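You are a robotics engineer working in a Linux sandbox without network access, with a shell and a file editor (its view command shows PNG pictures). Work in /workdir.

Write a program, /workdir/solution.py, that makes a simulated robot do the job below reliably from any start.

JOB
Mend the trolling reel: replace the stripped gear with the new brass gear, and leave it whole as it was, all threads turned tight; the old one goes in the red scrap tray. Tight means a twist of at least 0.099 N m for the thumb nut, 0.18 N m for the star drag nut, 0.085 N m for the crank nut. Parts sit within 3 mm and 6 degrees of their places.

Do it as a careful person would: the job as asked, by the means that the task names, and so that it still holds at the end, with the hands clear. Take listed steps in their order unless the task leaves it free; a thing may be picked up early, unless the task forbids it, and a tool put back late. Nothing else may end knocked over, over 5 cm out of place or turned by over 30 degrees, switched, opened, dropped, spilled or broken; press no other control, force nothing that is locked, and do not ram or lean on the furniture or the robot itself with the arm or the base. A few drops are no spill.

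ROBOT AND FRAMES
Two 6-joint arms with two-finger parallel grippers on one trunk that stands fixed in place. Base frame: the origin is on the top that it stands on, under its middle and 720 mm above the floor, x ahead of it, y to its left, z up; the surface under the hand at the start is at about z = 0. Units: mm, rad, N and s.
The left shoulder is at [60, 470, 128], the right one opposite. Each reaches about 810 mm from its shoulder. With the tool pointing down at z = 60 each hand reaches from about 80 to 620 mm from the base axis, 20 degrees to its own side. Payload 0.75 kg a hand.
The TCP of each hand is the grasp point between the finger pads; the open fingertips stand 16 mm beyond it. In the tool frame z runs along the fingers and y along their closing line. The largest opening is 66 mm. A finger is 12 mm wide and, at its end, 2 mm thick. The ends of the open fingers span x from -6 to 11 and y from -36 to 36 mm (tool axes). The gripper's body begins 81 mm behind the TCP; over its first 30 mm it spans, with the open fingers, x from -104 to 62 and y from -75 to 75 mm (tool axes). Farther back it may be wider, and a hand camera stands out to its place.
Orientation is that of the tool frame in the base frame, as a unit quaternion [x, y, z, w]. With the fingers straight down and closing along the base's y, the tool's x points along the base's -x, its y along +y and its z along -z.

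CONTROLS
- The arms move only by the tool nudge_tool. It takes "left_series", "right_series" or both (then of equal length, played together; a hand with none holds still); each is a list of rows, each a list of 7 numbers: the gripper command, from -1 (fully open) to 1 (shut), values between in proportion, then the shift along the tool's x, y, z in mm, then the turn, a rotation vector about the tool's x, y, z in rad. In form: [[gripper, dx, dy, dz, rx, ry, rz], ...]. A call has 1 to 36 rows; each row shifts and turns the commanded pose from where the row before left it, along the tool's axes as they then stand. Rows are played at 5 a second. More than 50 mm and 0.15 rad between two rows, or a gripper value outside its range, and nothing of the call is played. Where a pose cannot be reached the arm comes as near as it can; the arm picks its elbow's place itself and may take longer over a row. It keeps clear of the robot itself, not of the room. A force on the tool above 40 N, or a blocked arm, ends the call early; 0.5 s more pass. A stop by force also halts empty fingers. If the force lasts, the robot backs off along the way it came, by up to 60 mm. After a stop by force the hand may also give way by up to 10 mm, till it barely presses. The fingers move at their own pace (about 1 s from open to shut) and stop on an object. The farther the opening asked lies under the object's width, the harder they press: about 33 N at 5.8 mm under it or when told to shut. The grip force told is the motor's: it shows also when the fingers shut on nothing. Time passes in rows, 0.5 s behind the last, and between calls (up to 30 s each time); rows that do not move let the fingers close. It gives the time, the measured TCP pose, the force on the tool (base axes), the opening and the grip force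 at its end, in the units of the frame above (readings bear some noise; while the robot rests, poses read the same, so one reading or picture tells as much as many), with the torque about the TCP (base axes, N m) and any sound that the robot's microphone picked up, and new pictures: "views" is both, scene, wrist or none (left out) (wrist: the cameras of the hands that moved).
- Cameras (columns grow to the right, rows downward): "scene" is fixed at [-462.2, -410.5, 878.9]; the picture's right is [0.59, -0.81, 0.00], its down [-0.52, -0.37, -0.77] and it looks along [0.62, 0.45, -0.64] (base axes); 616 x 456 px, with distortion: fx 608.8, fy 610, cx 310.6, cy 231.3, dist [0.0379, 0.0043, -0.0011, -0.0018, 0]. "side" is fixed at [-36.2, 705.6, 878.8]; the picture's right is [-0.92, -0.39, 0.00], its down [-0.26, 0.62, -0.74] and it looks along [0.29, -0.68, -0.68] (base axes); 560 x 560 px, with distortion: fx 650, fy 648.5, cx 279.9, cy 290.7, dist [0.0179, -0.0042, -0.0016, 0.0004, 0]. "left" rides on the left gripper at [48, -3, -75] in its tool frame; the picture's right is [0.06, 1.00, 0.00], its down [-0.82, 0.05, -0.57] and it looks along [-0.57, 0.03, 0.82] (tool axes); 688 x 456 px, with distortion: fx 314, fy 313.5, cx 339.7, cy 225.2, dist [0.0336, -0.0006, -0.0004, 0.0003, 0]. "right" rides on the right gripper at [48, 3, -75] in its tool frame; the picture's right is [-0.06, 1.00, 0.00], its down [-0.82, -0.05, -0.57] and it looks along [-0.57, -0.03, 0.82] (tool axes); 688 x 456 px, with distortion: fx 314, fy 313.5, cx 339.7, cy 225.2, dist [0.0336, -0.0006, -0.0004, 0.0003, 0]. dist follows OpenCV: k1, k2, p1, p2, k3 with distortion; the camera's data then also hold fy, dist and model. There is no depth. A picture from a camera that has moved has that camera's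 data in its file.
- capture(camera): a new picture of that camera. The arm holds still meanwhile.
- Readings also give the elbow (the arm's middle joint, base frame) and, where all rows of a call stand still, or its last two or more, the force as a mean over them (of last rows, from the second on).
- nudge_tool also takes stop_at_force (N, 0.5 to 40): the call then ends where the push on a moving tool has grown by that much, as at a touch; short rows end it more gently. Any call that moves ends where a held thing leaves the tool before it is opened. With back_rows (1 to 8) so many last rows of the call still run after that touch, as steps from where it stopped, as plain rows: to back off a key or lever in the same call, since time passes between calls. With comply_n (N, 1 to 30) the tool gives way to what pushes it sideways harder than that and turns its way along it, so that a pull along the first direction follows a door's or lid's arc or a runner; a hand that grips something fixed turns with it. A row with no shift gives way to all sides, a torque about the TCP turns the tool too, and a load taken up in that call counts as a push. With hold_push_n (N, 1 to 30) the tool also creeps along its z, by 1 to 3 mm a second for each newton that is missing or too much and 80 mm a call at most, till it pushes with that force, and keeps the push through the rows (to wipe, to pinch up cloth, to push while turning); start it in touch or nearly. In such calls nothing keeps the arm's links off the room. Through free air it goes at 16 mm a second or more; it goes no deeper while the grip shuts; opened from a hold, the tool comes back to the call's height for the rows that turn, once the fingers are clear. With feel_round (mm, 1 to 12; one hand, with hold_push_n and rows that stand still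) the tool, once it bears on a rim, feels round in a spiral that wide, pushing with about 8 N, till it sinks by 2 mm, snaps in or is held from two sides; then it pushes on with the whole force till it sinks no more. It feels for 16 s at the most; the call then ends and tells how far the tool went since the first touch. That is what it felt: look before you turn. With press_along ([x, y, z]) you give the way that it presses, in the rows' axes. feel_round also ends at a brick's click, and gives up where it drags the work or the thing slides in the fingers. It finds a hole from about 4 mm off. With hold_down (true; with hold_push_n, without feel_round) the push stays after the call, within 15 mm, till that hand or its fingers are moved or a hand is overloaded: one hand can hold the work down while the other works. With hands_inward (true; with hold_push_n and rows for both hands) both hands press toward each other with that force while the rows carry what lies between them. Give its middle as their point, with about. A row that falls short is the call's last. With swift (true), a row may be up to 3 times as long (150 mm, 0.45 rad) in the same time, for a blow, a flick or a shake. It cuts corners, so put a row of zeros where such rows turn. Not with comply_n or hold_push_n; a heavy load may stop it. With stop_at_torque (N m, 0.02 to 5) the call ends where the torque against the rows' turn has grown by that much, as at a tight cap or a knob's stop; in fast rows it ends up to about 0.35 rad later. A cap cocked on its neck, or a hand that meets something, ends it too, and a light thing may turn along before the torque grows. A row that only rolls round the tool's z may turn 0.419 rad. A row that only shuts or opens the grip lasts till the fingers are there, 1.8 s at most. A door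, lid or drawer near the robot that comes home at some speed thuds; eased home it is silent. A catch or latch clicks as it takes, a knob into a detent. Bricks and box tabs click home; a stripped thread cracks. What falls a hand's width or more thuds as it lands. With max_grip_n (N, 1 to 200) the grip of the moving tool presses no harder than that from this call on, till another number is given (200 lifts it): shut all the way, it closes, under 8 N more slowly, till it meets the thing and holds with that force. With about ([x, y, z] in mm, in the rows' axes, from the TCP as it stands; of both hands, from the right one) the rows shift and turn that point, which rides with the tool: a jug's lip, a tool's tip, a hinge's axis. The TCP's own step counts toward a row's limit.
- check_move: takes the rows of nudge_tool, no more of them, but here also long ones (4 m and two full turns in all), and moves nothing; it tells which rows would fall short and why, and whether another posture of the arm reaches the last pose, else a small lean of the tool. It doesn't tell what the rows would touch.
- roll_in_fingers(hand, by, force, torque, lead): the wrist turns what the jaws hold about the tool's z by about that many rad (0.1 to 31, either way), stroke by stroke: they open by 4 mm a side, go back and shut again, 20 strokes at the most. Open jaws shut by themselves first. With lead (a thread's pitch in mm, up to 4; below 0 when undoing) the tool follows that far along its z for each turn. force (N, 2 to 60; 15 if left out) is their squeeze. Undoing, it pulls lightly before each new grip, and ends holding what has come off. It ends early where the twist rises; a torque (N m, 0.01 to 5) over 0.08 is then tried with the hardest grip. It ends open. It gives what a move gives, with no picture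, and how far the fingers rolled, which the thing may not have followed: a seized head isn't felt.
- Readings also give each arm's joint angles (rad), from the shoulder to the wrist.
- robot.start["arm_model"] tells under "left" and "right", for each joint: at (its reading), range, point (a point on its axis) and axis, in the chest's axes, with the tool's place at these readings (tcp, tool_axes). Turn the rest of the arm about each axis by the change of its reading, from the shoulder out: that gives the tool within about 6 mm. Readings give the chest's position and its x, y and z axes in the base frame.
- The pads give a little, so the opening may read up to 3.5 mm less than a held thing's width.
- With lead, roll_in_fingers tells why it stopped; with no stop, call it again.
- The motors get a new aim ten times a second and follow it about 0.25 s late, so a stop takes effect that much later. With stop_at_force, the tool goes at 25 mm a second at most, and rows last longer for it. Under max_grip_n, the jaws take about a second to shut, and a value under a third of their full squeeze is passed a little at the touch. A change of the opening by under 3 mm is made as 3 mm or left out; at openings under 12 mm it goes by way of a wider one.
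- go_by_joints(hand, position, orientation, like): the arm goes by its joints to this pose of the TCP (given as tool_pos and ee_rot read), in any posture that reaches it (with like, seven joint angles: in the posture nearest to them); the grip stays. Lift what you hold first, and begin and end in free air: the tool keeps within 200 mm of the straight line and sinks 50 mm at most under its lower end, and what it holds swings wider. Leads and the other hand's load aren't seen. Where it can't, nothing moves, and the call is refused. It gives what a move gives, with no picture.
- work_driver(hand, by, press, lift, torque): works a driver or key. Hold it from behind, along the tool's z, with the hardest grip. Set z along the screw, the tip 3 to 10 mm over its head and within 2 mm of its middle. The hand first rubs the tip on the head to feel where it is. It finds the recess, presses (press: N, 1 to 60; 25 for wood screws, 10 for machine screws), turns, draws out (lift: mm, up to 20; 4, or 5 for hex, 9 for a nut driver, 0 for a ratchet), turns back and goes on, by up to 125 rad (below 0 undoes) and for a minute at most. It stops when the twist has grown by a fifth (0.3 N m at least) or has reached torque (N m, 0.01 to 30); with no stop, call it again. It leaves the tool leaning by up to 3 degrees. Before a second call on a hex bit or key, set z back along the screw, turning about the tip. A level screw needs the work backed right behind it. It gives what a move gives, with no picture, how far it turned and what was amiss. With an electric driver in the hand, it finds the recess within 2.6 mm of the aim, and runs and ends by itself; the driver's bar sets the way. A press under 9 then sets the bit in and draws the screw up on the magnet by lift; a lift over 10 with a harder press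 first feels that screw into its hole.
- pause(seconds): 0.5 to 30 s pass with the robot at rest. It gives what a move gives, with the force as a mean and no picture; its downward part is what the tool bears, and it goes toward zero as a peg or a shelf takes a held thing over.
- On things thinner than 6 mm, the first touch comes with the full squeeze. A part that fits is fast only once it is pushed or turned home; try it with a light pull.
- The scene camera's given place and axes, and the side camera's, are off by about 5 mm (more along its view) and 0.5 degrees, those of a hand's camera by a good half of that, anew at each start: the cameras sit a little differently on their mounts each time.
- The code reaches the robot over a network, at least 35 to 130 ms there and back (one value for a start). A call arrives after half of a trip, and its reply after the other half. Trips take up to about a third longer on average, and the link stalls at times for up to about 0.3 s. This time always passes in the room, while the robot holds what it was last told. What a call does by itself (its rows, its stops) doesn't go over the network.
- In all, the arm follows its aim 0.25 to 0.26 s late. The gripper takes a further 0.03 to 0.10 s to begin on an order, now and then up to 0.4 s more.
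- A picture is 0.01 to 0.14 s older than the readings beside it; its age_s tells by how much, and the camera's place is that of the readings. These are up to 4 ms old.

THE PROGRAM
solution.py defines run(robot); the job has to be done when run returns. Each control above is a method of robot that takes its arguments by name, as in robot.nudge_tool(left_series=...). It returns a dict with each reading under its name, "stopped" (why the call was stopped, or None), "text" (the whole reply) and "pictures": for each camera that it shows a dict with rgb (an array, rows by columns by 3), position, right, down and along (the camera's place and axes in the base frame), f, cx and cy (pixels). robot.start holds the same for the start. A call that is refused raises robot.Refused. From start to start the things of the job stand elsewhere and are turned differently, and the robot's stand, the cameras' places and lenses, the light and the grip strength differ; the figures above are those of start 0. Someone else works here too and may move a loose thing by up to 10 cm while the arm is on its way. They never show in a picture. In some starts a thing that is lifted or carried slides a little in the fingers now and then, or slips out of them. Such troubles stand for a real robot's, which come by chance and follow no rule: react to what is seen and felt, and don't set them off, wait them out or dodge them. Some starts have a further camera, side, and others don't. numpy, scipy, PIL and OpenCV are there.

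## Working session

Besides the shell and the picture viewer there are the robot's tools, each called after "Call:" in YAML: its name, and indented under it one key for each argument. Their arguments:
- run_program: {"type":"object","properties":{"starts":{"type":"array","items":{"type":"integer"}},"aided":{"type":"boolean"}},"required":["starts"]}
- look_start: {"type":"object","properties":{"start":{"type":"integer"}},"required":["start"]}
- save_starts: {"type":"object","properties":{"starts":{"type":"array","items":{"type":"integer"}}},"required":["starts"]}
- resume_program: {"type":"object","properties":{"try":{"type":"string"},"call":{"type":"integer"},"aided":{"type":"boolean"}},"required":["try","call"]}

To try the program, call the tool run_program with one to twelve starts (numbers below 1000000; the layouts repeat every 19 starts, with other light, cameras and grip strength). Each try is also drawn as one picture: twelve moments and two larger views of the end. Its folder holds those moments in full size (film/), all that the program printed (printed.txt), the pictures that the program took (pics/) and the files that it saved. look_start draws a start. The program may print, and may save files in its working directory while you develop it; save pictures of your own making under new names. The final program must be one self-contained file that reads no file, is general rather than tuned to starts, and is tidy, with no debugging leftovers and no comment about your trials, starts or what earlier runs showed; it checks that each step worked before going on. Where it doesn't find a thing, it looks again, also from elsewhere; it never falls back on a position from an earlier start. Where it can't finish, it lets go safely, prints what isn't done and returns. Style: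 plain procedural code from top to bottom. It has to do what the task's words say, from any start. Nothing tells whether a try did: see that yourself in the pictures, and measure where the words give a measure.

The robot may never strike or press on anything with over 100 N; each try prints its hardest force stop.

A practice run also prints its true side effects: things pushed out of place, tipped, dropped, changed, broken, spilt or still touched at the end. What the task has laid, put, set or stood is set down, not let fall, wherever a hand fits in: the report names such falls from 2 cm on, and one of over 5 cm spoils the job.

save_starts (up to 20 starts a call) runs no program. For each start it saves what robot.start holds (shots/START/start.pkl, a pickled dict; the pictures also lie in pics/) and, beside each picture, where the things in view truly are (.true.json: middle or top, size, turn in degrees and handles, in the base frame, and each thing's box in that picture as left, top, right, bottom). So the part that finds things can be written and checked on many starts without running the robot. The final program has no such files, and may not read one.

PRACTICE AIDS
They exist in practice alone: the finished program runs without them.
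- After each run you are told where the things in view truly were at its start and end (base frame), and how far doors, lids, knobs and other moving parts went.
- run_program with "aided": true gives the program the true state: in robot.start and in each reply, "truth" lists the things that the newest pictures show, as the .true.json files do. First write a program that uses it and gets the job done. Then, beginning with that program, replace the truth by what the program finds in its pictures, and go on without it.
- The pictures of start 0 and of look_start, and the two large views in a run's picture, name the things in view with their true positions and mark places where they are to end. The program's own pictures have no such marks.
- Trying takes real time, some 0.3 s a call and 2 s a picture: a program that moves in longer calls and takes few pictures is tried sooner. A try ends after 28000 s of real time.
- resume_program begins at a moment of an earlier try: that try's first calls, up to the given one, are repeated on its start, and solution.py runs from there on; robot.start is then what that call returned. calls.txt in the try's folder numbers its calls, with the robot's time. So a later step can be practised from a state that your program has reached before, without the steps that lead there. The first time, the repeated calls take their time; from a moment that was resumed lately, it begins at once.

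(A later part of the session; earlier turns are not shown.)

```bash
cd /workdir && sed -n 600,1150p solution.py
```

```text
def joint_errors(arm):
    return arm["errors"][:6] + arm["errors"][6:12]


def tool_pose(arm):
    """The tool's true pose."""
    return frame(arm["errors"][12:15]) @ forward(arm["chain"], arm["joints"] + joint_errors(arm))[0]


def tips_of(arm):
    return (tool_pose(arm) @ FINGERTIPS)[:3, 3]


def joints_at(arm, goal, near=None):
    """What the joints read when the tool truly is at a pose."""
    errors, goal = joint_errors(arm), frame(-arm["errors"][12:15]) @ goal
    return joints_for(arm["chain"], goal, (arm["joints"] if near is None else near) + errors) - errors


def at_ease(arm, joints=None):
    """The command under which the joints rest where they are."""
    return (arm["joints"] if joints is None else joints) + SAG


def row_between(arm, before, after):
    step = inverse(forward(arm["chain"], before)[0]) @ forward(arm["chain"], after)[0]
    return [arm["grip"], *np.round(untwist(step), 6).tolist()]


def play(arm, commands, **options):
    """Command the joints through the given angles, a row each or more if need be. False if the arm was stopped."""
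    steps = [arm["command"]]
    for command in commands:
        command = np.clip(command, *(arm["chain"]["range"] * 0.99).T)
        row = row_between(arm, steps[-1], command)
        count = 1 + int(max(length(row[1:4]) / 45, length(row[4:]) / (0.14 if any(row[1:6]) else 0.41)))
        steps += list(np.linspace(steps[-1], command, count + 1)[1:])
    for first in range(0, len(steps) - 1, 36):
        part = steps[first:first + 37]
        rows = [row_between(arm, before, after) for before, after in zip(part, part[1:])]
        reply = arm["robot"].nudge_tool(**{arm["hand"] + "_series": rows}, **options)
        take_readings(arm, reply)
        arm["stopped"] = reply["stopped"] or ("out of reach" if "out of reach" in reply["text"] else None)
        arm["command"] = np.array(arm["joints"] if arm["stopped"] else part[-1])
        if arm["load"] and arm["width"] < arm["load"]["width"] / 2:
            name, arm["load"] = arm["load"]["name"], None
            raise RuntimeError(f"the {name} has slipped out of the fingers")
        if arm["stopped"]:
            return False
    return True


def roll_for(arm, goal):
    """What the last joint reads (rad) when the tool points down in a pose."""
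    out = goal[:2, 3] - arm["chain"]["points"][0, :2]
    turn = np.radians(yaw_of(goal @ DOWN)) - np.arctan2(out[1], out[0])
    return wrap(turn * np.sign(arm["chain"]["axes"][5, 2]) - joint_errors(arm)[5], 2 * np.pi)


def ceiling(arm, place, along=(0, 0, -1)):
    """The greatest height over a place that the TCP reaches with the tool pointing along a direction."""
    shoulder, elbow, _, wrist, tcp = arm["chain"]["points"][1:]
    reach = length(elbow - shoulder) + length(wrist - elbow) - 10
    middle = shoulder + length(tcp - wrist) * np.array(along)
    return middle[2] + np.sqrt(max(0.0, reach ** 2 - length(place[:2] - middle[:2]) ** 2))


def straight_path(arm, goal, pace=25.0, lowest=-np.inf):
    """Joint readings along the straight way to a pose, pace mm apart, at a lowest height where the arm reaches
    that. The wrist rolls within its range."""
    start, near, path = tool_pose(arm), arm["joints"], []
    roll = roll_for(arm, goal)
    roll += wrap(joints_at(arm, goal, np.r_[near[:5], roll])[5] - roll, 2 * np.pi)
    level = goal @ twist([0, 0, 0, 0, 0, -np.radians(yaw_of(inverse(start) @ goal))])
    gap = gap_between(start, level)
    count = int(np.ceil(max(1e-6, length(gap[:3]) / pace, length(gap[3:]) / 0.1, abs(roll - near[5]) / 0.11)))
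    for share in np.arange(1, count + 1) / count:
        step = twist(gap * share)
        place, axes = start[:3, 3] + step[:3, 3], step[:3, :3] @ start[:3, :3]
        place[2] = min(max(place[2], lowest), ceiling(arm, place, axes[:, 2]))
        near = joints_at(arm, frame(place, axes=axes), near)
        path.append(np.r_[near[:5], arm["joints"][5] + (roll - arm["joints"][5]) * share])
    return path


def follow(arm, path, free=True, **options):
    """Take the joints along a path. In free air, what they lag at its end corrects their slack and command."""
    path = np.array([arm["joints"], *path])
    ways = np.sign(np.diff(path, axis=0)) * (np.ptp(path, axis=0) > 0.0007)
    commands = list(at_ease(arm, path[1:]) + ways * arm["slack"])
    if not play(arm, commands + commands[-1:] * 3 + [at_ease(arm, path[-1])], **options):
        return False
    if free:
        short = np.clip(path[-1] - arm["joints"], -0.02, 0.02) * np.abs(ways[-1])
        share = 0.0 if length(path[-1, :5] - path[0, :5]) > 0.15 else 0.225
        arm["slack"] = np.clip(arm["slack"] + share * short * ways[-1], SLACK * 0.5, SLACK * 1.75)
        arm["command"] -= (0.8 - share) * short
    return True


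def move(arm, goal, pace=25.0, free=True, lowest=-np.inf):
    """Go straight to a pose; with a load, gently."""
    if not follow(arm, straight_path(arm, goal, min(pace, 14.0) if arm["load"] else pace, lowest), free):
        raise RuntimeError(f"the {arm['hand']} arm was stopped: {arm['stopped']}")


def raised(pose, height):
    return frame((0, 0, height)) @ pose


def at_travel_height(pose):
    return raised(pose, max(0.0, TRAVEL_HEIGHT - pose[2, 3]))


def travel(arm, goal):
    """Go up, across above the reel, and down to a pose."""
    here = tool_pose(arm)
    if length(goal[:2, 3] - here[:2, 3]) > 20:
        if here[2, 3] < TRAVEL_HEIGHT - 10:
            move(arm, at_travel_height(here))
        move(arm, at_travel_height(goal), lowest=TRAVEL_HEIGHT - 10)
        if goal[2, 3] > TRAVEL_HEIGHT - 1:
            return
    move(arm, goal)


def in_reach(arm, goal):
    """Whether the arm can come down to a pose with its wrist bent and, as the robot says, without meeting itself."""
    top = min(TRAVEL_HEIGHT, ceiling(arm, goal[:3, 3], goal[:3, 2]))
    above = straight_path(arm, raised(goal, top - goal[2, 3]), 500)[-1]
    there = joints_at(arm, goal, above)
    if top < 110 or there[4] < 0.4 or max(abs(above[5]), abs(there[5])) > ROLL_LIMIT + 0.05:
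        return False
    steps = [*np.linspace(arm["command"], above, 4), there, at_ease(arm, there) + 2 * SLACK * (0, 1, 1, 0, 0, 0)]
    rows = [[-1.0, *row_between(arm, before, after)[1:]] for before, after in zip(steps, steps[1:])]
    return "short" not in arm["robot"].check_move(**{arm["hand"] + "_series": rows})["text"]


def miss(arm, goal):
    """How far the fingertips are from where a pose would have them: sideways and in height (mm), and in angle."""
    gap = (goal @ FINGERTIPS)[:3, 3] - tips_of(arm)
    return length(gap[:2]), abs(gap[2]), float(np.degrees(length(gap_between(tool_pose(arm), goal)[3:])))


def shake(arm, command, size=1.0):
    """End on a command by a dying swing of the wrist, which shakes its joints loose."""
    play(arm, [command + WRIST * swing * size / 1000 for swing in (-13, 11, -9, 8, -6, 4, -2, 0)])


def trim(arm, goal):
    """Shift the fingertips sideways with the wrist alone."""
    pose, jacobian = forward(arm["chain"], arm["joints"] + joint_errors(arm))
    slopes = jacobian[:2, 3:5] + np.cross(jacobian[3:, 3:5].T, pose[:3, :3] @ FINGERTIPS[:3, 3]).T[:2]
    step = np.linalg.lstsq(slopes, (goal @ FINGERTIPS)[:2, 3] - tips_of(arm)[:2], rcond=None)[0]
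    shake(arm, np.r_[at_ease(arm)[:3], arm["command"][3:5] + step * 0.75, arm["command"][5]])


def settle(arm, goal, within=0.45, height=1.0):
    """Go to a pose in free air, and trim until the readings say that the tool is there."""
    for count in range(10):
        off = np.array(miss(arm, goal)) / (1 + 0.1 * count)
        if off[0] > 2.5 or off[1] > height or off[2] > 1.2:
            move(arm, goal, 20.0)
        elif off[0] > within:
            trim(arm, goal)
        else:
            return


def swing_for(arm, joints, height):
    """The turn of the shoulder alone that lifts the tool by a height."""
    return SHOULDER * height / forward(arm["chain"], joints)[1][2, 1]


def swung_up(arm, goal, height):
    """The pose from which the shoulder alone brings the tool down to a goal."""
    joints = straight_path(arm, goal, 500)[-1] + joint_errors(arm)
    return frame(arm["errors"][12:15]) @ forward(arm["chain"], joints + swing_for(arm, joints, height))[0]


def swing(arm, height, rows=4):
    """Lift the tool, or lower it, by the shoulder alone, while the other joints stick. Returns how far it went."""
    before, turn = tips_of(arm)[2], swing_for(arm, arm["joints"], height)
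    command = at_ease(arm) + np.sign(turn) * arm["slack"]
    play(arm, [command + turn * min(1, (k + 1) / rows) for k in range(rows + 2)])
    return tips_of(arm)[2] - before


def touch_down(arm, goal):
    """Lower the hand to about a pose in small steps, till it or its load bears on something."""
    step = 0.007 * length(goal[:2, 3] - arm["chain"]["points"][1, :2])
    for height in np.arange(1, -9, -step):
        before, aim = tips_of(arm)[2], raised(goal, height)
        move(arm, aim, 2.5, free=False)
        if tips_of(arm)[2] > max(before - 0.4 * step, (aim @ FINGERTIPS)[2, 3] + 0.6 * step):
            return


def ease(arm):
    play(arm, [at_ease(arm)] * 2)


def set_grip(arm, opening, force=40):
    arm["grip"] = float(np.clip(1 - 2 * opening / FULL_OPENING, -1, 1))
    play(arm, [at_ease(arm)] * (4 if opening else 7), max_grip_n=force)


def roll(arm, angle, pace=0.4, **options):
    """Turn the last joint by an angle (rad; the right hand's is clockwise from above) and leave the others be."""
    count = int(np.ceil(abs(angle) / pace + 1e-9))
    return play(arm, [arm["command"] + ROLL * angle * min(k + 1, count) / count for k in range(count + 1)], **options)


def twist_read(arm):
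    """The torque (N m) against a clockwise turn of a hand that points down."""
    return arm["reply"][arm["hand"] + "_ft_torque"][2]


def wrist_friction(arm):
    """What the torque reads while the empty hand turns in small steps."""
    twists = []
    for _ in range(16):
        roll(arm, 0.025)
        twists.append(twist_read(arm))
    return float(np.mean(twists[1:]))


# ---------------------------------------------------------------------------------------------
# Looking from a hand, and calibrating its arm on what it sees.
# ---------------------------------------------------------------------------------------------


def camera_mount(arm):
    return FINGERTIPS @ twist(arm["errors"][15:]) @ inverse(FINGERTIPS) @ arm["mount"]


def hand_view(arm):
    """A new picture of a hand's camera, with the camera's estimated true pose."""
    play(arm, [arm["command"]], views="wrist")
    view = make_view(arm["reply"]["pictures"][arm["hand"]], tool_pose(arm) @ camera_mount(arm), arm["bench"])
    view["blind"] = finger_mask(view, arm["mount"], arm["width"])
    return view


def error_slopes(arm, pivot):
    """How the camera, taken as turning about a pivot, moves with each of the arm's errors."""
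    tool, tips = tool_pose(arm), tips_of(arm)
    joints, mount = forward(arm["chain"], arm["joints"] + joint_errors(arm))[1], np.kron(np.eye(2), tool[:3, :3])
    joints[:3] += np.cross(joints[3:].T, pivot - tool[:3, 3]).T
    mount[:3] += np.cross(mount[3:].T, pivot - tips).T
    return np.hstack([joints, joints, np.eye(6)[:, :3], mount])


def correct(arm, view, pivot, motion, covariance):
    """Kalman step on the arm's errors: fixed things appear in a view as if they had made a motion."""
    slopes = error_slopes(arm, pivot[:3, 3])
    gain = arm["doubt"] @ slopes.T @ np.linalg.inv(slopes @ arm["doubt"] @ slopes.T + covariance)
    arm["errors"] += gain @ gap_between(pivot, inverse(motion) @ pivot)
    arm["doubt"] -= gain @ slopes @ arm["doubt"]
    view["pose"] = tool_pose(arm) @ camera_mount(arm)


def calibrate(arm, view, landmarks, others, pivot):
    """Correct the arm's errors, and the view's pose, by the edges of fixed things. False if they don't show."""
    slopes = error_slopes(arm, pivot[:3, 3])
    sigma = np.sqrt(np.diag(slopes @ arm["doubt"] @ slopes.T)) * 1.5 + spread(1.0, 0.4)
    fit = fit_solids(view, landmarks, others, pivot, sigma, (20, 12, 6, 3, 2) if sigma[:3].max() > 7 else (10, 5, 3, 2))
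    if fit["share"] < 0.5 or fit["matched"] < 40:
        return False
    correct(arm, view, pivot, fit["motion"], fit["covariance"] * 4 + np.diag(spread(0.1, 0.1) ** 2))
    return True


# ---------------------------------------------------------------------------------------------
# The parts.
# ---------------------------------------------------------------------------------------------

UPRIGHT = np.eye(4)


def tipped(degrees, x, z):
    """The stance of a part that is tipped over about its y, with its foot then at x and z."""
    return twist([x, 0, z, 0, np.radians(degrees), 0])


def make_rest(shape, grips, width, opening, period, stance=UPRIGHT, makeshift=((), 0)):
    """A way for a part to rest. grips: poses of the tool on it, the usual one first. width: what the fingers read
    on it. period: the turn by which it looks the same. stance: how it is tipped over. makeshift: grips that only
    serve to take it out of a tight place, and their width."""
    return {"shape": shape, "grips": grips, "grip": grips[0], "width": width, "opening": opening, "period": period,
            "round": period < 10, "stance": stance, "makeshift": makeshift}


def gear_rests(colour):
    upright = [disc(14.3, 0, 12, colour, "t"), disc(8.8, 12, 16, colour, "t"), disc(5.8, 16, 16.05, "hole", "t")]
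    on_rim, body = tipped(90, -6, 14.8), [disc(14.6, 0, 12, colour, "tb"), disc(8.8, 12, 16, colour, "ts")]
    upside_down = [disc(8.8, 0, 4, colour), disc(14.3, 4, 16, colour, "t"), disc(4.8, 16, 16.05, "hole", "t")]
    teeth = [leaning(tips_at((2, 0, 10.6), 0), 0.78), leaning(tips_at((-0.8, 0, 13.5), 180), -0.84)]
    faces = [frame((2, 0, 0), yaw) @ tips_at((2, 0, 7.5), 0) for yaw in (90, -90)]
    return [make_rest(upright, [tips_at((2, 0, 4), 0)], 29.4, 44, 5),
            make_rest(placed(body, on_rim), teeth, 29.4, 44, 360, on_rim, (faces, 15.0)),
            make_rest(upside_down, [leaning(tips_at((-1.2, 0, 6.2), 0), 0.73)], 29.4, 44, 5, tipped(180, 0, 16))]


def star_rests():
    on_two_lobes = tipped(90, -10.2, 22.2)
    upside_down = [*placed(STAR[:5], frame((0, 0, -6.4), 180)), disc(9, 7.6, 14, "gold", "t"), STAR[-1]]
    lobes = [leaning(tips_at((1.5, 0, 24.5), 0), 0.78), leaning(tips_at((-3, 0, 28.2), 180), -0.84)]
    return [make_rest(STAR, [tips_at((-1.5, 0, 8.5), 0)], 50.7, 64, 72),
            make_rest(placed(STAR, on_two_lobes), lobes, 50.7, 64, 360, on_two_lobes),
            make_rest(upside_down, [leaning(tips_at((6.2, 0, 1.8), 0), 0.70)], 50.7, 64, 72, tipped(180, 0, 14))]


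def crank_rests():
    on_its_side = tipped(93, 0, 9.8)
    standing_knob = [frame((0, 43.9, 0), yaw) @ tips_at((2, 0, 14), 0) for yaw in range(0, 360, 30)]
    lying_knobs = [leaning(tips_at((x, 43.9 * y, z), yaw), lean)
                   for x, z, yaw, lean in ((20, 3.5, 0, 0.70), (16, 9, 180, -0.82)) for y in SIDES]
    return [make_rest(CRANK, [tips_at((0, 3, 1), 90)], 18.7, 34, 180, makeshift=(standing_knob, 16.4)),
            make_rest(placed(CRANK, on_its_side), lying_knobs, 16.5, 32, 360, on_its_side)]


def make_part(name, seat, clear, *rests, **more):
    """seat: its place and yaw on the reel. clear: the height of the tip of its pin. gate: the height at which the
    pin begins to guide it closely. Each of its rests is one tumble further from upright. A nut has a pitch, the
    height at which its thread takes, and the twist (N m) to tighten it to."""
    rests = [rest | {"tumbles": count} for count, rest in enumerate(rests)]
    return {"name": name, "seat": frame(seat[:3], seat[3]), "clear": clear, "gate": clear, "pitch": 0, "rests": rests,
            "seat_period": rests[0]["period"], "place": "reel", "pose": None, **rests[0], **more}


def make_parts():
    """The parts in the order of taking them off, then the new gear and the tray."""
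    crank_nut = make_rest(CRANK_NUT, [tips_at((0, 0, 5), 0)], 16.6, 28, 5)
    thumb_nut = make_rest(THUMB_NUT, [tips_at((0, 0, 6.5), 0)], 14.6, 25, 5)
    boss = [frame(yaw=turn) @ tips_at((0, 3, 22.5), 90) for turn in (0, 180, 45, -45, 135, -135, 90, -90)]
    return [make_part("crank nut", (0, 0, 145, 0), 154, crank_nut, pitch=1.0, thread=151.3, twist=0.15),
            make_part("crank", (0, 0, 137, 0), 154, *crank_rests(), gate=144),
            make_part("star drag nut", (0, 0, 116, 90), 154, *star_rests(), pitch=1.0, thread=123.3, twist=0.25,
                      gate=144),
            make_part("thumb nut", (28, -31, 104, 0), 113, thumb_nut, pitch=0.8, thread=109.0, twist=0.16),
            make_part("thumb nut", (28, 31, 104, 0), 113, thumb_nut, pitch=0.8, thread=109.0, twist=0.16),
            make_part("side cover", (0, 0, 84, 0), 154, make_rest(COVER, boss, 29.1, 44, 360), gate=114),
            make_part("old gear", (0, 0, 84, 0), 154, *gear_rests("brown"), seat_period=180),
            make_part("new gear", (0, 0, 84, 0), 154, *gear_rests("gold"), seat_period=180, gate=144, place="lost"),
            make_part("scrap tray", (0, 0, 0, 0), 0, make_rest(TRAY, [UPRIGHT], 0, 0, 180), place="lost")]


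# ---------------------------------------------------------------------------------------------
# Keeping track. The job's record holds the arms, the poses of the reel and the leaflet, and the
# parts. A part's place is the reel, the bench, the tray, a hand (left or right), or lost.
# ---------------------------------------------------------------------------------------------


def solids_of(job, places, without=None):
    return [piece for part in job["parts"] if part["place"] in places and part is not without
            for piece in placed(part["shape"], part["pose"])]


def scenery(job, without=None):
    fixtures = placed(REEL, job["reel"]) + POST + placed(LEAFLET, job["leaflet"])
    return fixtures + solids_of(job, ("reel", "bench", "tray"), without)


def pose_held(arm):
    return tool_pose(arm) @ arm["load"]["held"]


def calibrate_on_reel(arm, job, view, without=None):
    """Calibrate on the reel and the parts on it, but for one that is being worked on."""
    landmarks = placed(REEL, job["reel"]) + solids_of(job, ("reel",), without)
    others = solids_of(job, ("bench", "tray", arm["hand"]))
    if without and without["place"] == "reel":
        others += placed(without["shape"], without["pose"])
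    return calibrate(arm, view, landmarks, others, frame(carry(job["reel"], (20, 0, 110))))


def look(arm, job, without=None):
    """A new view from a hand. Only over the reel does enough of it show to calibrate on."""
    view = hand_view(arm)
    if arm["load"]:
        arm["load"]["pose"] = pose_held(arm)
    if length(tips_of(arm)[:2] - carry(job["reel"], (20, 0, 0))[:2]) < 70:
        calibrate_on_reel(arm, job, view, without)
    return view


def fit_part(view, job, part, pose, pivot, shift, turn):
    """Refine a guess at a part's pose, which is good to a shift and a turn about a pivot. Returns the share of its
    edges that the view has, and the pose."""
    sigma = spread(shift, (0.2, 0.2, 0.01) if part["round"] else turn)
    others = scenery(job, part) + solids_of(job, job["arms"], part)
    fit = fit_solids(view, placed(part["shape"], pose), others, pivot, sigma)
    return fit["share"] * min(1.0, fit["matched"] / 20), fit["motion"] @ pose


def yaws_of(part, within):
    """The yaws to try for a part that may have turned by so much."""
    half = 0 if part["round"] else min(within, part["period"] / 2)
    return yaw_of(part["pose"]) + np.arange(-(half // 6), half // 6 + 1) * 6.0


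def same_outline(part, pose, yaws):
    """The poses that colour can't tell from a given one: the cover is one red disc, wherever its boss lies."""
    if part["shape"] is not COVER:
        return [pose]
    middle = frame(part["shape"][0]["place"][:3, 3] * (1, 1, 0))
    return [frame((pose @ middle)[:3, 3], yaw) @ inverse(middle) for yaw in yaws[::2]]


def sight(view, job, part, middle, reach, within, edges=0.45, colours=0.4):
    """Look for a part within reach of a point. If more than these shares of its edges and colours show, its pose is
    noted and the first share returned, else 0. A close match of a round part's colours counts for some edges."""
    step, yaws = max(1.0, length(view["pose"][:3, 3] - middle) / 150), yaws_of(part, within)
    known = [other["pose"][:2, 3] for other in job["parts"][:-1] if other is not part and other["place"] == "bench"]
    best, found = edges, None
    for match, guess in locate([view], part["shape"], middle, reach, yaws, step, 4):
        if match > colours and all(length(guess[:2, 3] - place) > 12 for place in known):
            last = [part["pose"]] if length((part["pose"] - guess)[:3, 3]) < 8 else []
            fits = [fit_part(view, job, part, start, start, (3, 3, 0.1), (0.2, 0.2, 6))
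                    for start in same_outline(part, guess, yaws) + last]
            for share, pose in fits + [(match - 0.52, guess)] * part["round"]:
                if share > best:
                    best, found = share, frame(pose[:3, 3], yaw_of(pose))
    if found is None:
        return 0.0
    part["pose"] = found
    return best


def identify(view, job, part, middle, reach):
    """sight, for a part that may have tumbled: its rest is noted too. In doubt it is upright."""
    options = []
    for guess in [part | rest for rest in part["rests"]]:
        share = sight(view, job, guess, middle, reach, 180, 0.3)
        covered = overlap(view, placed(guess["shape"], guess["pose"])) if share else 0.0
        if share > 0.45 or covered > 0.6:
            options.append((share + 2 * covered + 0.2 * (not guess["tumbles"]), guess))
    if options:
        part.update(max(options, key=lambda option: option[0])[1])
    return bool(options)


def on_axis(job, part, height, yaw):
    """A part's pose on its pin."""
    return frame((*(job["reel"] @ part["seat"])[:2, 3], height), yaw)


def sight_on_pin(view, job, part, heights):
    """Look for a part at these heights on its pin. If it shows, its pose is noted."""
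    places = [on_axis(job, part, height, 0)[:3, 3] for height in heights]
    match, guess = max((locate([view], part["shape"], place, 0, yaws_of(part, 36), 1.0)[0] for place in places),
                       key=lambda option: option[0])
    share, pose = fit_part(view, job, part, guess, guess, (0.3, 0.3, 2), (0.3, 0.3, 6))
    if match + share > 0.85:
        part["pose"] = on_axis(job, part, pose[2, 3], yaw_of(pose))
    return match + share > 0.85


def inspect_held(arm, job, part):
    """Measure how a part lies in the fingers. False if it doesn't show near where they gripped it."""
    view = look(arm, job)
    share, pose = fit_part(view, job, part, tool_pose(arm) @ part["gripped"], tool_pose(arm) @ FINGERTIPS,
                           (2, 0.5, 0.1 if part["round"] else 1.5), (0.5, 1.5, 3))
    if share > 0.3:
        part["held"] = inverse(tool_pose(arm)) @ pose
    return share > 0.15


# ---------------------------------------------------------------------------------------------
# Finding room for the hand and for the parts.
# ---------------------------------------------------------------------------------------------


def obstacles(job, without=None):
    """Points on all that is in a hand's way, spots that are kept for parts included."""
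    kept = [piece for part in job["parts"] if "spot" in part and part is not without
            for piece in placed(part["shape"], part["spot"])]
    return rim_points(scenery(job, without) + kept)


def clearance(tool, opening, points):
    """How far sideways the hand stays from those points that are high enough to meet it. Its fingers, camera and
    body are boxes, each with its back, front, half width and bottom in the tool's frame."""
    x, y, z = carry(inverse(tool), points).T
    up = np.clip(16 - z, 0, 90)
    fingers = (-11 - 0.36 * up, 16 + 0.2 * up, opening / 2 + 8 + np.minimum(0.47 * up, 22), 21)
    camera, body = (0, 72, 24, -57), (-104, 62, 75, -75)
    return min(np.maximum(np.maximum(back - x, x - front), abs(y) - side)[z < bottom].min(initial=100.0)
               for back, front, side, bottom in (fingers, camera, body))


def turned(pose, period):
    """The poses in which a part looks the same, the least turned first."""
    return [pose @ frame(yaw=yaw) for yaw in sorted(wrap(np.arange(0, 360, period)), key=abs)]


def facing(arm, poses, grip, wanted):
    """That one of a part's poses for which the wrist's roll is nearest to a wanted one, and within its range."""
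    rolls = np.array([roll_for(arm, pose @ grip) for pose in poses])
    return poses[np.argmin(abs(rolls - wanted) + 10 * (abs(rolls) > ROLL_LIMIT + 0.03))]


def reaches(arm, place):
    """Whether a hand that points down can work at a place, with room to rise from it."""
    return ceiling(arm, place) > (120 if place[2] < 50 else TRAVEL_HEIGHT - 10)


def roomiest(arm, part, poses, grips, points):
    """Those of a part's poses in which the hand can take these grips, with their merits, the best first."""
    options = []
    for pose in poses:
        turn = max(abs(roll_for(arm, pose @ grip)) for grip in grips)
        if turn < ROLL_LIMIT:
            room = min(clearance(pose @ grip, part["opening"], points) for grip in grips)
            if room > -4:
                options.append((min(22.0, room) - 2 * turn, pose))
    return sorted(options, key=lambda option: -option[0])


def bare_bench(views, pose, radius):
    """Whether the bench is seen bare, in one view or another, all round a place."""
    grid = pixel_grid((-radius, -radius), (radius + 1,) * 2, radius / 4)
    spots = carry(pose, np.dstack([grid, np.zeros(grid.shape[:2])]))
    looks = [look_up(view, pixels_of(view, carry(inverse(view["pose"]), spots))) for view in views]
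    bare = [likeness(view, rgb, "bench") * seen > 0.4 for view, (rgb, seen) in zip(views, looks)]
    return np.max(bare, 0).mean() > 0.94


def free_spot(arm, job, part, shared=False):
    """A pose on the bench for a part, near the reel, with room for its present grip and its usual one. The patch
    that both arms reach is kept for parts that they are to share."""
    points, rim, options = obstacles(job, part), rim_points(part["shape"]), []
    grips = [part["grip"]] if np.allclose(part["grip"], part["grips"][0]) else [part["grip"], part["grips"][0]]
    low, high = rim[:, :2].min(0), rim[:, :2].max(0)
    for spot in pixel_grid((0, -480), (391, 481), 15).reshape(-1, 2):
        from_reel = length(spot - job["reel"][:2, 3])
        both = all(reaches(other, (*spot, 0)) for other in job["arms"].values())
        if (from_reel > 380 or shared > both or not reaches(arm, (*spot, 0))
                or length(spot - arm["chain"]["points"][0, :2]) < 200):
            continue
        near = points[np.hypot(*(points[:, :2] - spot).T) < 170 + 4 * max(map(lean_of, grips))]
        for merit, pose in roomiest(arm, part, turned(frame((*spot, 0)), 30), grips, near)[:3]:
            local = carry(inverse(pose), near)[:, :2]
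            room = np.maximum(low - local, local - high).max(1).min(initial=100.0)
            if room > 12 and merit > 0:
                cramped = max(0.0, 30 + high[0] - spot[0]) + max(0.0, 170 - length(spot))
                options.append((merit + 0.7 * min(room, 35) - 0.04 * from_reel - 0.3 * cramped - 25 * both, pose))
    for _, pose in sorted(options, key=lambda option: -option[0]):
        if (bare_bench(job["views"], pose @ frame((*(low + high) / 2, 0)), (high - low).min() / 2 + 12)
                and all(in_reach(arm, pose @ grip) for grip in grips)):
```

```bash
cd /workdir && sed -n 1150,1730p solution.py
```

```text
                and all(in_reach(arm, pose @ grip) for grip in grips)):
            return pose
    raise RuntimeError(f"there is no room on the bench for the {part['name']}")


# ---------------------------------------------------------------------------------------------
# Taking parts from the bench and setting them down.
# ---------------------------------------------------------------------------------------------


def over(part, tool, gap):
    """A gripping pose, raised till the fingertips are a gap above the part."""
    return raised(tool, rim_points(part["shape"])[:, 2].max() - (part["grip"] @ FINGERTIPS)[2, 3] + gap)


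def close_on(arm, part, force):
    set_grip(arm, 0, force)
    if abs(arm["width"] - part["width"]) > 2.5:
        raise RuntimeError(f"the fingers did not close on the {part['name']}")


def take_hold(arm, part):
    """Note that the fingers have a part; what they grip is midway between them."""
    part["gripped"] = inverse(tool_pose(arm)) @ part["pose"]
    part["gripped"][1, 3] -= (part["gripped"] @ part["grip"] @ FINGERTIPS)[1, 3]
    part["place"], part["held"], arm["load"] = arm["hand"], part["gripped"], part


def let_go(arm, part, place):
    ease(arm)
    part["pose"] = frame(pose_held(arm)[:3, 3], yaw_of(pose_held(arm)))
    part["place"], arm["load"] = place, None
    set_grip(arm, part["opening"])


def best_grip(arm, job, part, pose):
    """Choose a part's grip, and that one of the poses in which it looks like a given one for which the hand has the
    most room. Next to a tall thing the hand leans away from it, or takes a makeshift grip."""
    points, poses = obstacles(job, part), turned(pose, max(10, part["period"]))
    leans, (makeshifts, makeshift_width) = sorted(np.arange(-6, 7) * 0.24, key=abs), part["makeshift"]
    choices = ([([leaning(grip, lean)], part["width"]) for lean in leans for grip in part["grips"]]
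               + [([leaning(grip, lean) for grip in makeshifts], makeshift_width) for lean in leans])
    for rank, (grips, width) in enumerate(choices):
        options = [(merit - 0.04 * abs(wrap(yaw_of(option) - yaw_of(pose))), option, grip) for grip in grips
                   for merit, option in roomiest(arm, part, poses, [grip], points) if lean_of(grip) < 50]
        for _, option, grip in sorted(options, key=lambda option: -option[0]):
            if in_reach(arm, option @ grip):
                part.update(grip=grip, width=width, cramped=rank >= len(part["grips"]))
                return option
    raise RuntimeError(f"the {arm['hand']} hand has no room for the {part['name']}")


def confirm(arm, job, part, reach):
    """Measure anew a part that stands under the hand."""
    if not sight(look(arm, job), job, part, part["pose"][:3, 3], reach, 18, 0.22, 0.3):
        part["place"] = "lost"
        raise RuntimeError(f"the {part['name']} does not stand where it should")


def pick_up(arm, job, part):
    part["pose"] = best_grip(arm, job, part, part["pose"])
    set_grip(arm, min(FULL_OPENING, part["opening"] + 16))
    travel(arm, over(part, part["pose"] @ part["grip"], 45))
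    confirm(arm, job, part, 15)
    settle(arm, over(part, part["pose"] @ part["grip"], 8), 1.0, 2.0)
    confirm(arm, job, part, 8)
    set_grip(arm, part["opening"])
    if carry(part["grip"], finger_corners(0, 1))[:, 2].min() < 2:
        settle(arm, raised(part["pose"] @ part["grip"], 5), 0.6)
        touch_down(arm, part["pose"] @ part["grip"])
    else:
        settle(arm, part["pose"] @ part["grip"], 0.6)
    close_on(arm, part, 40)
    take_hold(arm, part)
    move(arm, raised(tool_pose(arm), 25), 8)


def set_down(arm, job, part, pose, place):
    """Stand the held part at a pose, feeling for what it stands on."""
    travel(arm, raised(pose @ inverse(part["held"]), 45))
    inspect_held(arm, job, part)
    goal = pose @ inverse(part["held"])
    settle(arm, raised(goal, 8), 1.5)
    touch_down(arm, goal)
    let_go(arm, part, place)
    part["pose"][2, 3] = np.clip(part["pose"][2, 3], pose[2, 3] - 1, pose[2, 3] + 1)
    move(arm, over(part, tool_pose(arm), 20), 6)
    part.update(part["rests"][part["tumbles"]])
    confirm(arm, job, part, 15)


def turn_over(part):
    """Take a held part as one that is a tumble nearer to upright, with the hand leaning the other way."""
    rest = part["rests"][part["tumbles"] - 1]
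    tip = part["stance"] @ inverse(rest["stance"])
    held = part["held"] @ tip
    part.update(rest, grip=inverse(tip) @ part["grip"], held=held, gripped=held, width=part["width"])


# ---------------------------------------------------------------------------------------------
# Taking parts off the reel and putting them back.
# ---------------------------------------------------------------------------------------------

# Aims to try, one after the other, for a part that doesn't go on its pin: along the tool's x and y, and in yaw.
NUDGES = ((0, 0, 0), (1.2, 0, 2), (-1.2, 0, -2), (0, 1, -3), (0, -1, 3))


def seat_height(part):
    return part["seat"][2, 3]


def grip_for(arm, part, wanted_roll):
    """The gripping pose for a part on the reel that is nearest to a wanted roll of the wrist."""
    part["pose"] = facing(arm, turned(part["pose"], part["seat_period"]), part["grip"], wanted_roll)
    return part["pose"] @ part["grip"]


def aim_at(arm, job, part, wanted_roll):
    """grip_for, after a new look."""
    view = look(arm, job, part)
    if not part["round"]:
        sight_on_pin(view, job, part, [part["pose"][2, 3]])
    return grip_for(arm, part, wanted_roll)


def come_to(arm, job, part, wanted_roll):
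    """Bring the open fingers from wherever they are round a part on the reel."""
    set_grip(arm, part["opening"])
    travel(arm, at_travel_height(grip_for(arm, part, wanted_roll)))
    settle(arm, over(part, aim_at(arm, job, part, wanted_roll), 6), 1.0, 2.0)
    settle(arm, aim_at(arm, job, part, wanted_roll), 0.7)
    settle(arm, aim_at(arm, job, part, wanted_roll), 0.5)


def stroke(arm, part, angle, pace=0.4, **options):
    """Turn a gripped nut with the wrist. False if the turn was stopped."""
    before = arm["joints"][5]
    done = roll(arm, angle, pace, **options)
    turn = arm["joints"][5] - before
    part["pose"] = raised(part["pose"] @ frame(yaw=-np.degrees(turn)), -part["pitch"] * turn / (2 * np.pi))
    part["pose"][2, 3] = np.clip(part["pose"][2, 3], seat_height(part), part["thread"])
    return done


def comes_away(arm):
    """Pull lightly on what the fingers hold, and again as long as it gives a little. True if it is free."""
    rises = [swing(arm, 9, 2)]
    while rises[-1] > 1.2 and sum(rises) <= 5:
        rises.append(swing(arm, 9, 2))
    ease(arm)
    return sum(rises) > 5


def shift_grip(arm, job, part, wanted_roll):
    """Open the fingers round a nut, so that the wrist springs to its command, and roll back for another stroke."""
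    set_grip(arm, part["opening"])
    arm["command"][5] = arm["joints"][5]
    roll(arm, roll_for(arm, grip_for(arm, part, wanted_roll)) - arm["joints"][5])
    settle(arm, grip_for(arm, part, wanted_roll) if part["round"] else aim_at(arm, job, part, wanted_roll), 0.7, 1.5)


def unscrew(arm, job, part):
    for count in range(14):
        close_on(arm, part, 20 if count else 40)
        if stroke(arm, part, -ROLL_LIMIT - arm["joints"][5]):
            take_hold(arm, part)
            if comes_away(arm):
                set_grip(arm, 0)
                return
        part["place"], arm["load"] = "reel", None
        shift_grip(arm, job, part, ROLL_LIMIT)
    raise RuntimeError(f"the {part['name']} does not come off")


def draw_off(arm, job, part):
    """Lift the held part along its pin till it is clear of it."""
    for _ in range(12):
        pose = pose_held(arm)
        if pose[2, 3] > part["clear"] + 4:
            return
        aim = on_axis(job, part, min(pose[2, 3] + 20, part["clear"] + 10), yaw_of(pose))
        move(arm, aim @ inverse(part["held"]), 4, free=False)
    raise RuntimeError(f"the {part['name']} sticks on its pin")


def take_off(arm, job, part):
    come_to(arm, job, part, ROLL_LIMIT if part["pitch"] else 0.0)
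    if part["pitch"]:
        unscrew(arm, job, part)
    else:
        close_on(arm, part, 40)
        take_hold(arm, part)
    draw_off(arm, job, part)


def line_up(arm, job, part, pose):
    """Hold a part 4 mm over a pose on its pin, so that the shoulder alone can lower it there."""
    for _ in range(4):
        settle(arm, swung_up(arm, pose @ inverse(part["held"]), 4), 0.35, 0.8)
        if not inspect_held(arm, job, part):
            raise RuntimeError(f"the {part['name']} has shifted in the fingers")
        if miss(arm, swung_up(arm, pose @ inverse(part["held"]), 4))[0] < 0.6:
            return


def slide_down(arm, job, part, yaw, height):
    """Lower a part along its pin to a height; where it hangs up, shake it. False if it stays up."""
    hung = 0
    while pose_held(arm)[2, 3] > height + 1.2 and hung < 3:
        before = pose_held(arm)[2, 3]
        aim = max(before - 10, height - 3)
        move(arm, on_axis(job, part, aim, yaw) @ inverse(part["held"]), 2.5, free=False)
        if pose_held(arm)[2, 3] > max(aim + 4, height + 1.2):
            swing(arm, -5)
            shake(arm, arm["command"], 2.0)
            ease(arm)
        hung = hung + 1 if pose_held(arm)[2, 3] > before - 2 else 0
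    return pose_held(arm)[2, 3] < height + 4


def start_thread(arm, job, part):
    """Give a nut on its pin a first turn. True if it can then be let go: its pin is long, or it withstands a pull."""
    part["pose"] = on_axis(job, part, part["thread"], yaw_of(pose_held(arm)))
    stroke(arm, part, ROLL_LIMIT - arm["joints"][5], 0.2)
    return part["gate"] < part["clear"] or not comes_away(arm)


def put_on(arm, job, part):
    """Bring the held part down its pin: a nut till its thread has taken, another to its seat. Ends open."""
    seat = facing(arm, turned(job["reel"] @ part["seat"], part["seat_period"]), inverse(part["held"]),
                  -ROLL_LIMIT if part["pitch"] else 0.0)
    yaw, guided, stop = yaw_of(seat), part["gate"] < part["clear"], part.get("thread", seat_height(part))
    travel(arm, at_travel_height(seat @ inverse(part["held"])))
    inspect_held(arm, job, part)
    settle(arm, on_axis(job, part, part["clear"] + 14, yaw) @ inverse(part["held"]), 2.0, 2.0)
    if guided:
        line_up(arm, job, part, on_axis(job, part, part["clear"], yaw))
        slide_down(arm, job, part, yaw, part["gate"] + 6)
    for x, y, turn in NUDGES:
        shift = frame(tool_pose(arm)[:3, :2] @ (x, y))
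        line_up(arm, job, part, shift @ on_axis(job, part, part["gate"], yaw + turn))
        if swing(arm, -10) < -9 and not guided:
            swing(arm, -4)
        down = not guided or slide_down(arm, job, part, yaw + turn, stop)
        if down and (not part["pitch"] or start_thread(arm, job, part)):
            let_go(arm, part, "reel")
            part["pose"] = on_axis(job, part, stop - part["pitch"], yaw_of(part["pose"]))
            return
        swing(arm, 5)
    raise RuntimeError(f"the {part['name']} does not go on")


def tighten(arm, job, part):
    """Turn a nut in small steps with the hardest grip, taken anew now and then. True once it has its twist."""
    for count in range(7):
        shift_grip(arm, job, part, min(arm["joints"][5], ROLL_LIMIT - 1.1))
        close_on(arm, part, 200)
        twists = []
        for _ in range(12):
            stroke(arm, part, 0.025)
            twists.append(twist_read(arm) - arm["friction"])
            if len(twists) >= 4 and np.mean(twists[-4:]) > part["twist"]:
                ease(arm)
                return True
        if count and np.mean(twists) < 0.04:
            break
    return False


def screw_down(arm, job, part):
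    """Run a nut that the fingers are round down its thread, slowly near its seat, and tighten it."""
    for _ in range(16):
        shift_grip(arm, job, part, -ROLL_LIMIT)
        force, pace = (200, 0.1) if part["pose"][2, 3] < seat_height(part) + 2.3 * part["pitch"] else (25, 0.3)
        close_on(arm, part, force)
        runs_on = stroke(arm, part, ROLL_LIMIT - arm["joints"][5], pace, stop_at_torque=0.08, stop_at_force=25)
        if not runs_on and tighten(arm, job, part):
            set_grip(arm, part["opening"])
            return
    raise RuntimeError(f"the {part['name']} does not come tight")


def check_seated(arm, job, part):
    """Rise from a part on the reel and see that it sits in its place."""
    move(arm, over(part, tool_pose(arm), 6), 6)
    seat = job["reel"] @ part["seat"]
    if not sight_on_pin(look(arm, job, part), job, part, seat[2, 3] + np.arange(0, 12, 2)):
        part["place"] = "lost"
        raise RuntimeError(f"the {part['name']} does not show on the reel")
    if part["pose"][2, 3] > seat[2, 3] + 2.5:
        raise RuntimeError(f"the {part['name']} is not down on its seat")
    if not (part["pitch"] or part["round"]) and abs(wrap(yaw_of(part["pose"]) - yaw_of(seat), part["period"])) > 4.5:
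        raise RuntimeError(f"the {part['name']} sits askew")
    part["pose"] = on_axis(job, part, seat[2, 3], yaw_of(part["pose"]))


# ---------------------------------------------------------------------------------------------
# Getting to know the scene and the arms.
# ---------------------------------------------------------------------------------------------

# The stretch of the bench that the hands can work on.
BENCH_MIDDLE, BENCH_REACH = np.array([150, 0, 0]), (200, 400)


def side_of(arm):
    return 1 if arm["hand"] == "left" else -1


def withdraw(arm):
    """Take a hand up and out to its own side."""
    here = tool_pose(arm)
    move(arm, raised(here, max(0.0, 340 - here[2, 3])))
    move(arm, tips_at((270, 440 * side_of(arm), 325), 0), lowest=340)


def lookout(arm, job, offset, height, yaw):
    """A pose over a place beside the reel; the offset's y and the yaw are mirrored to the arm's own side."""
    place = job["reel"][:2, 3] + (offset[0], offset[1] * side_of(arm))
    return tips_at((*place, height), -yaw * side_of(arm))


def whole_reel(job):
    """The reel with the parts that are on it, in its own frame."""
    return REEL + [piece for part in job["parts"] if part["place"] == "reel"
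                   for piece in placed(part["shape"], part["seat"])]


def view_from(arm, pose):
    """Take a hand to a pose for a picture, before its camera has been found on its mount."""
    move(arm, pose)
    play(arm, [arm["command"]], views="wrist")
    return make_view(arm["reply"]["pictures"][arm["hand"]])


def find_reel(job):
    """Find the reel in the fixed cameras' views or, failing that, from one place over the bench after another."""
    for place in (None, (170, -150), (120, -280), (200, -20)):
        views = [view_from(job["arms"]["right"], tips_at((*place, 270), 90))] if place else job["views"]
        match, job["reel"] = locate(views, whole_reel(job), BENCH_MIDDLE, BENCH_REACH, np.arange(-180, 180, 15), 4)[0]
        if match > 0.22:
            for part in job["parts"]:
                part["pose"] = job["reel"] @ part["seat"]
            return
    raise RuntimeError("the reel is nowhere to be seen")


def get_bearings(arm, job):
    """Find a hand's camera on its mount, and calibrate the arm on the reel. Returns the views taken."""
    set_grip(arm, FULL_OPENING)
    for offset, yaw in (((60, 150), 60), ((20, 200), 90), ((100, 220), 30)):
        view = view_from(arm, lookout(arm, job, offset, 290, yaw))
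        arm["bench"] = view["bench"]
        arm["mount"] = find_mount(view, forward(arm["chain"], arm["joints"])[0], arm["width"])
        if arm["mount"] is not None:
            break
    else:
        raise RuntimeError(f"the {arm['hand']} camera does not show the fingers")
    views, pivot = [], frame(carry(job["reel"], (20, 0, 60)))
    for x, y, height, yaw in ((30, 130, 220, 80), (0, 200, 230, 120), (110, 190, 220, 150), (70, 120, 200, 20)):
        if not in_reach(arm, lookout(arm, job, (x, y), height, yaw)):
            continue
        move(arm, lookout(arm, job, (x, y), height, yaw))
        for _ in range(0 if views else 2):
            view = hand_view(arm)
            yaws = yaw_of(job["reel"]) + np.arange(-15, 16, 5)
            seen = locate([view], whole_reel(job), job["reel"][:3, 3], 70, yaws, 2.5)[0][1]
            correct(arm, view, pivot, seen @ inverse(job["reel"]), np.diag(spread((3, 3, 12), (4, 4, 2)) ** 2))
        view = hand_view(arm)
        views += [view] * calibrate_on_reel(arm, job, view)
    if len(views) < 2:
        raise RuntimeError(f"the {arm['hand']} camera does not show the reel")
    return views


def switch_to(job, hand):
    """Make one hand the working one, with the other out of its way. Returns its arm."""
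    arm = job["arms"][hand]
    if job["arm"] is not arm:
        withdraw(job["arm"])
        job["arm"] = arm
    if not arm.get("knows_reel"):
        job["views"] += get_bearings(arm, job)
        arm["knows_reel"] = True
    return arm


def watch_posts(arm, job, places, height):
    """Poses from which a hand's camera sees places on the bench, each with its place; the nearer to the first place,
    the sooner."""
    points, shoulder, posts = obstacles(job), arm["chain"]["points"][0, :2], []
    for place in places:
        for turn in (0, 70, -70):
            yaw = np.degrees(np.arctan2(*(place - shoulder)[::-1])) + turn
            spot = carry(frame((*place, 0), yaw), (-20, 0, 0))
            pose = tips_at((*spot[:2], min(height, ceiling(arm, spot)) - 16), yaw)
            if (ceiling(arm, spot) > 120 and length(spot[:2] - shoulder) > 120
                    and clearance(pose, FULL_OPENING, points) > 15):
                posts.append((length(place - places[0]) + abs(turn), pose, np.r_[place, 0]))
    return [post[1:] for post in sorted(posts, key=lambda post: post[0])]


def spot_from(arm, job, part, posts, reach):
    """Go from one watch post to the next till a part is identified. False if it never is."""
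    for pose, middle in posts:
        if in_reach(arm, pose):
            travel(arm, pose)
            if identify(look(arm, job), job, part, middle, reach):
                return True
    return False


def search(job, part):
    """Look for a thing: on its pin if it was last near that, then on the bench, from more and more sides. One that
    can tumble is then looked at from close by."""
    arm, last, seat = job["arm"], part["pose"][:3, 3].copy(), job["reel"] @ part["seat"]
    part.update(part["rests"][0], place="lost")
    set_grip(arm, FULL_OPENING)
    if length(last[:2] - seat[:2, 3]) < 40 and last[2] > 60:
        travel(arm, at_travel_height(facing(arm, turned(seat, 90), part["grip"], 0.0) @ part["grip"]))
        if sight_on_pin(look(arm, job), job, part, np.arange(seat[2, 3], part["clear"] + 2, 2)):
            part["place"] = "reel"
            return
    places = [last[:2], *pixel_grid((50, -390), (291, 391), 120).reshape(-1, 2)]
    if not spot_from(arm, job, part, watch_posts(arm, job, places, TRAVEL_HEIGHT)[:16], 200):
        raise RuntimeError(f"the {part['name']} is nowhere to be seen")
    if len(part["rests"]) > 1:
        spot_from(arm, job, part, watch_posts(arm, job, [part["pose"][:2, 3]], 95), 25)
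    part["place"] = "bench"


def survey(job):
    """Find the reel, the leaflet, the tray and the new gear, get to know the right arm, and keep a spot on the
    bench for each part that is to come off, the largest first."""
    pictures = job["arm"]["robot"].start["pictures"]
    job["views"] = [make_view(pictures[name]) for name in ("scene", "side") if name in pictures]
    fixed = len(job["views"])
    find_reel(job)
    arm = switch_to(job, "right")
    arm["friction"] = wrist_friction(arm)
    foot = LEAFLET[:2] + [block(23, 230, -1, 0, "bench", "", (3, 0))]
    job["leaflet"] = locate(job["views"], foot, (330, -100, 0), (200, 250), np.arange(-40, 41, 2.5), 5)[0][1]
    gear, tray = job["parts"][-2:]
    tray["pose"] = locate(job["views"], TRAY, BENCH_MIDDLE, BENCH_REACH, np.arange(0, 180, 10), 4)[0][1]
    gear["pose"] = locate(job["views"], gear["shape"], BENCH_MIDDLE, BENCH_REACH, [0], 3)[0][1]
    for part in (tray, gear):
        seen = any(sight(view, job, part, BENCH_MIDDLE, BENCH_REACH, 90) for view in job["views"][fixed:][::-1])
        if seen or (part is tray and not reaches(arm, tray["pose"][:3, 3])):
            part["place"] = "bench"
        else:
            search(job, part)
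    for part in sorted(job["parts"][:6], key=lambda part: -np.ptp(rim_points(part["shape"])[:, :2], axis=0).prod()):
        part["spot"] = free_spot(arm, job, part)


# ---------------------------------------------------------------------------------------------
# The steps of the job. Each starts from wherever its part is, so it can be tried again.
# ---------------------------------------------------------------------------------------------


def pick_up_squarely(arm, job, part):
    """Pick a part up in its proper grip. One that is cramped is first put in a free spot, one that has tumbled is
    turned back step by step."""
    for _ in range(6):
        pick_up(arm, job, part)
        if not part["cramped"] and not part["tumbles"]:
            return
        if not part["cramped"]:
            turn_over(part)
        set_down(arm, job, part, free_spot(arm, job, part), "bench")
        search(job, part)
    raise RuntimeError(f"the {part['name']} can't be gripped squarely")


def fetch(job, part, hand):
    """Get a part into a hand; what that hand doesn't reach, the other one first puts where both do."""
    if not reaches(job["arms"][hand], part["pose"][:3, 3]):
        other = switch_to(job, "left" if hand == "right" else "right")
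        spot = free_spot(other, job, part, shared=True)
        (take_off if part["place"] == "reel" else pick_up_squarely)(other, job, part)
        set_down(other, job, part, spot, "bench")
    arm = switch_to(job, hand)
    (take_off if part["place"] == "reel" else pick_up_squarely)(arm, job, part)
    return arm


def park(job, part):
    if part["place"] == "reel":
        spot = free_spot(job["arms"]["right"], job, part)
        set_down(fetch(job, part, "right"), job, part, spot, "bench")
    del part["spot"]


def in_tray(job, part):
    x, y, _ = carry(inverse(job["parts"][-1]["pose"]), part["pose"][:3, 3])
    return abs(x) < 42 and abs(y) < 29


def scrap(job, part):
    tray = job["parts"][-1]
    arm = switch_to(job, "right" if reaches(job["arms"]["right"], tray["pose"][:3, 3]) else "left")
    search(job, tray)
    if in_tray(job, part):
        return
    fetch(job, part, arm["hand"])
    travel(arm, raised(best_grip(arm, job, part, tray["pose"]) @ inverse(part["held"]), 110))
    confirm(arm, job, tray, 25)
    set_down(arm, job, part, best_grip(arm, job, part, raised(tray["pose"], TRAY_FLOOR)), "tray")
    search(job, tray)
    if not in_tray(job, part):
        raise RuntimeError(f"the {part['name']} is not in the tray")


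def refit(job, part):
    arm = job["arms"]["right"]
    on_thread = part["place"] == "reel" and part["pitch"] and part["pose"][2, 3] < part["thread"] + 1
    if on_thread:
        come_to(switch_to(job, "right"), job, part, -ROLL_LIMIT)
    else:
        put_on(fetch(job, part, "right"), job, part)
    if part["pitch"]:
        screw_down(arm, job, part)
    check_seated(arm, job, part)


def free_hand(job):
    """Empty the working hand without letting anything fall, and raise it."""
    arm = job["arm"]
    part = arm["load"]
    ease(arm)
    if part:
        pose = pose_held(arm)
        on_pin = length(pose[:2, 3] - (job["reel"] @ part["seat"])[:2, 3]) < 12 and pose[2, 3] < part["clear"] + 4
        if on_pin and not comes_away(arm):
            let_go(arm, part, "lost")
        else:
            if on_pin:
                draw_off(arm, job, part)
            set_down(arm, job, part, free_spot(arm, job, part), "bench")
    set_grip(arm, min(FULL_OPENING, max(arm["width"] + 10, 25)))
    move(arm, at_travel_height(tool_pose(arm)), 10)


def persist(job, step, part):
    """Do a step. After a trouble, free the hand, find the part anew and try again."""
    for attempt in range(8):
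        try:
            if attempt:
                free_hand(job)
            if part["place"] not in ("reel", "bench"):
                search(job, part)
            step(job, part)
            return
        except (RuntimeError, job["arm"]["robot"].Refused) as trouble:
            print(f"Trouble: {trouble}.")
            if job["arm"]["load"] is None and part["place"] != "lost":
                if part["place"] in job["arms"]:
                    part["pose"] = tool_pose(job["arm"]) @ part["held"]
                part["place"] = "lost"
    raise RuntimeError(f"giving up on the {part['name']}")


def run(robot):
    arms = {hand: make_arm(robot, hand) for hand in ("left", "right")}
    job = {"arms": arms, "arm": arms["left"], "parts": make_parts()}
    *covering, old_gear, new_gear, _ = job["parts"]
    steps = ([(park, part) for part in covering] + [(scrap, old_gear)]
             + [(refit, part) for part in [new_gear, *covering[::-1]]])
    try:
        survey(job)
        while steps:
            persist(job, *steps[0])
            steps.pop(0)
        print("The reel is mended, and the old gear is in the scrap tray.")
    except (RuntimeError, robot.Refused) as trouble:
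        left = ", ".join(f"{step.__name__} the {part['name']}" for step, part in steps)
        print(f"Stopped: {trouble}. Not done: {left}.")
    try:
        free_hand(job)
        withdraw(job["arm"])
    except (RuntimeError, robot.Refused) as trouble:
        print(f"The hand is not clear: {trouble}.")
```

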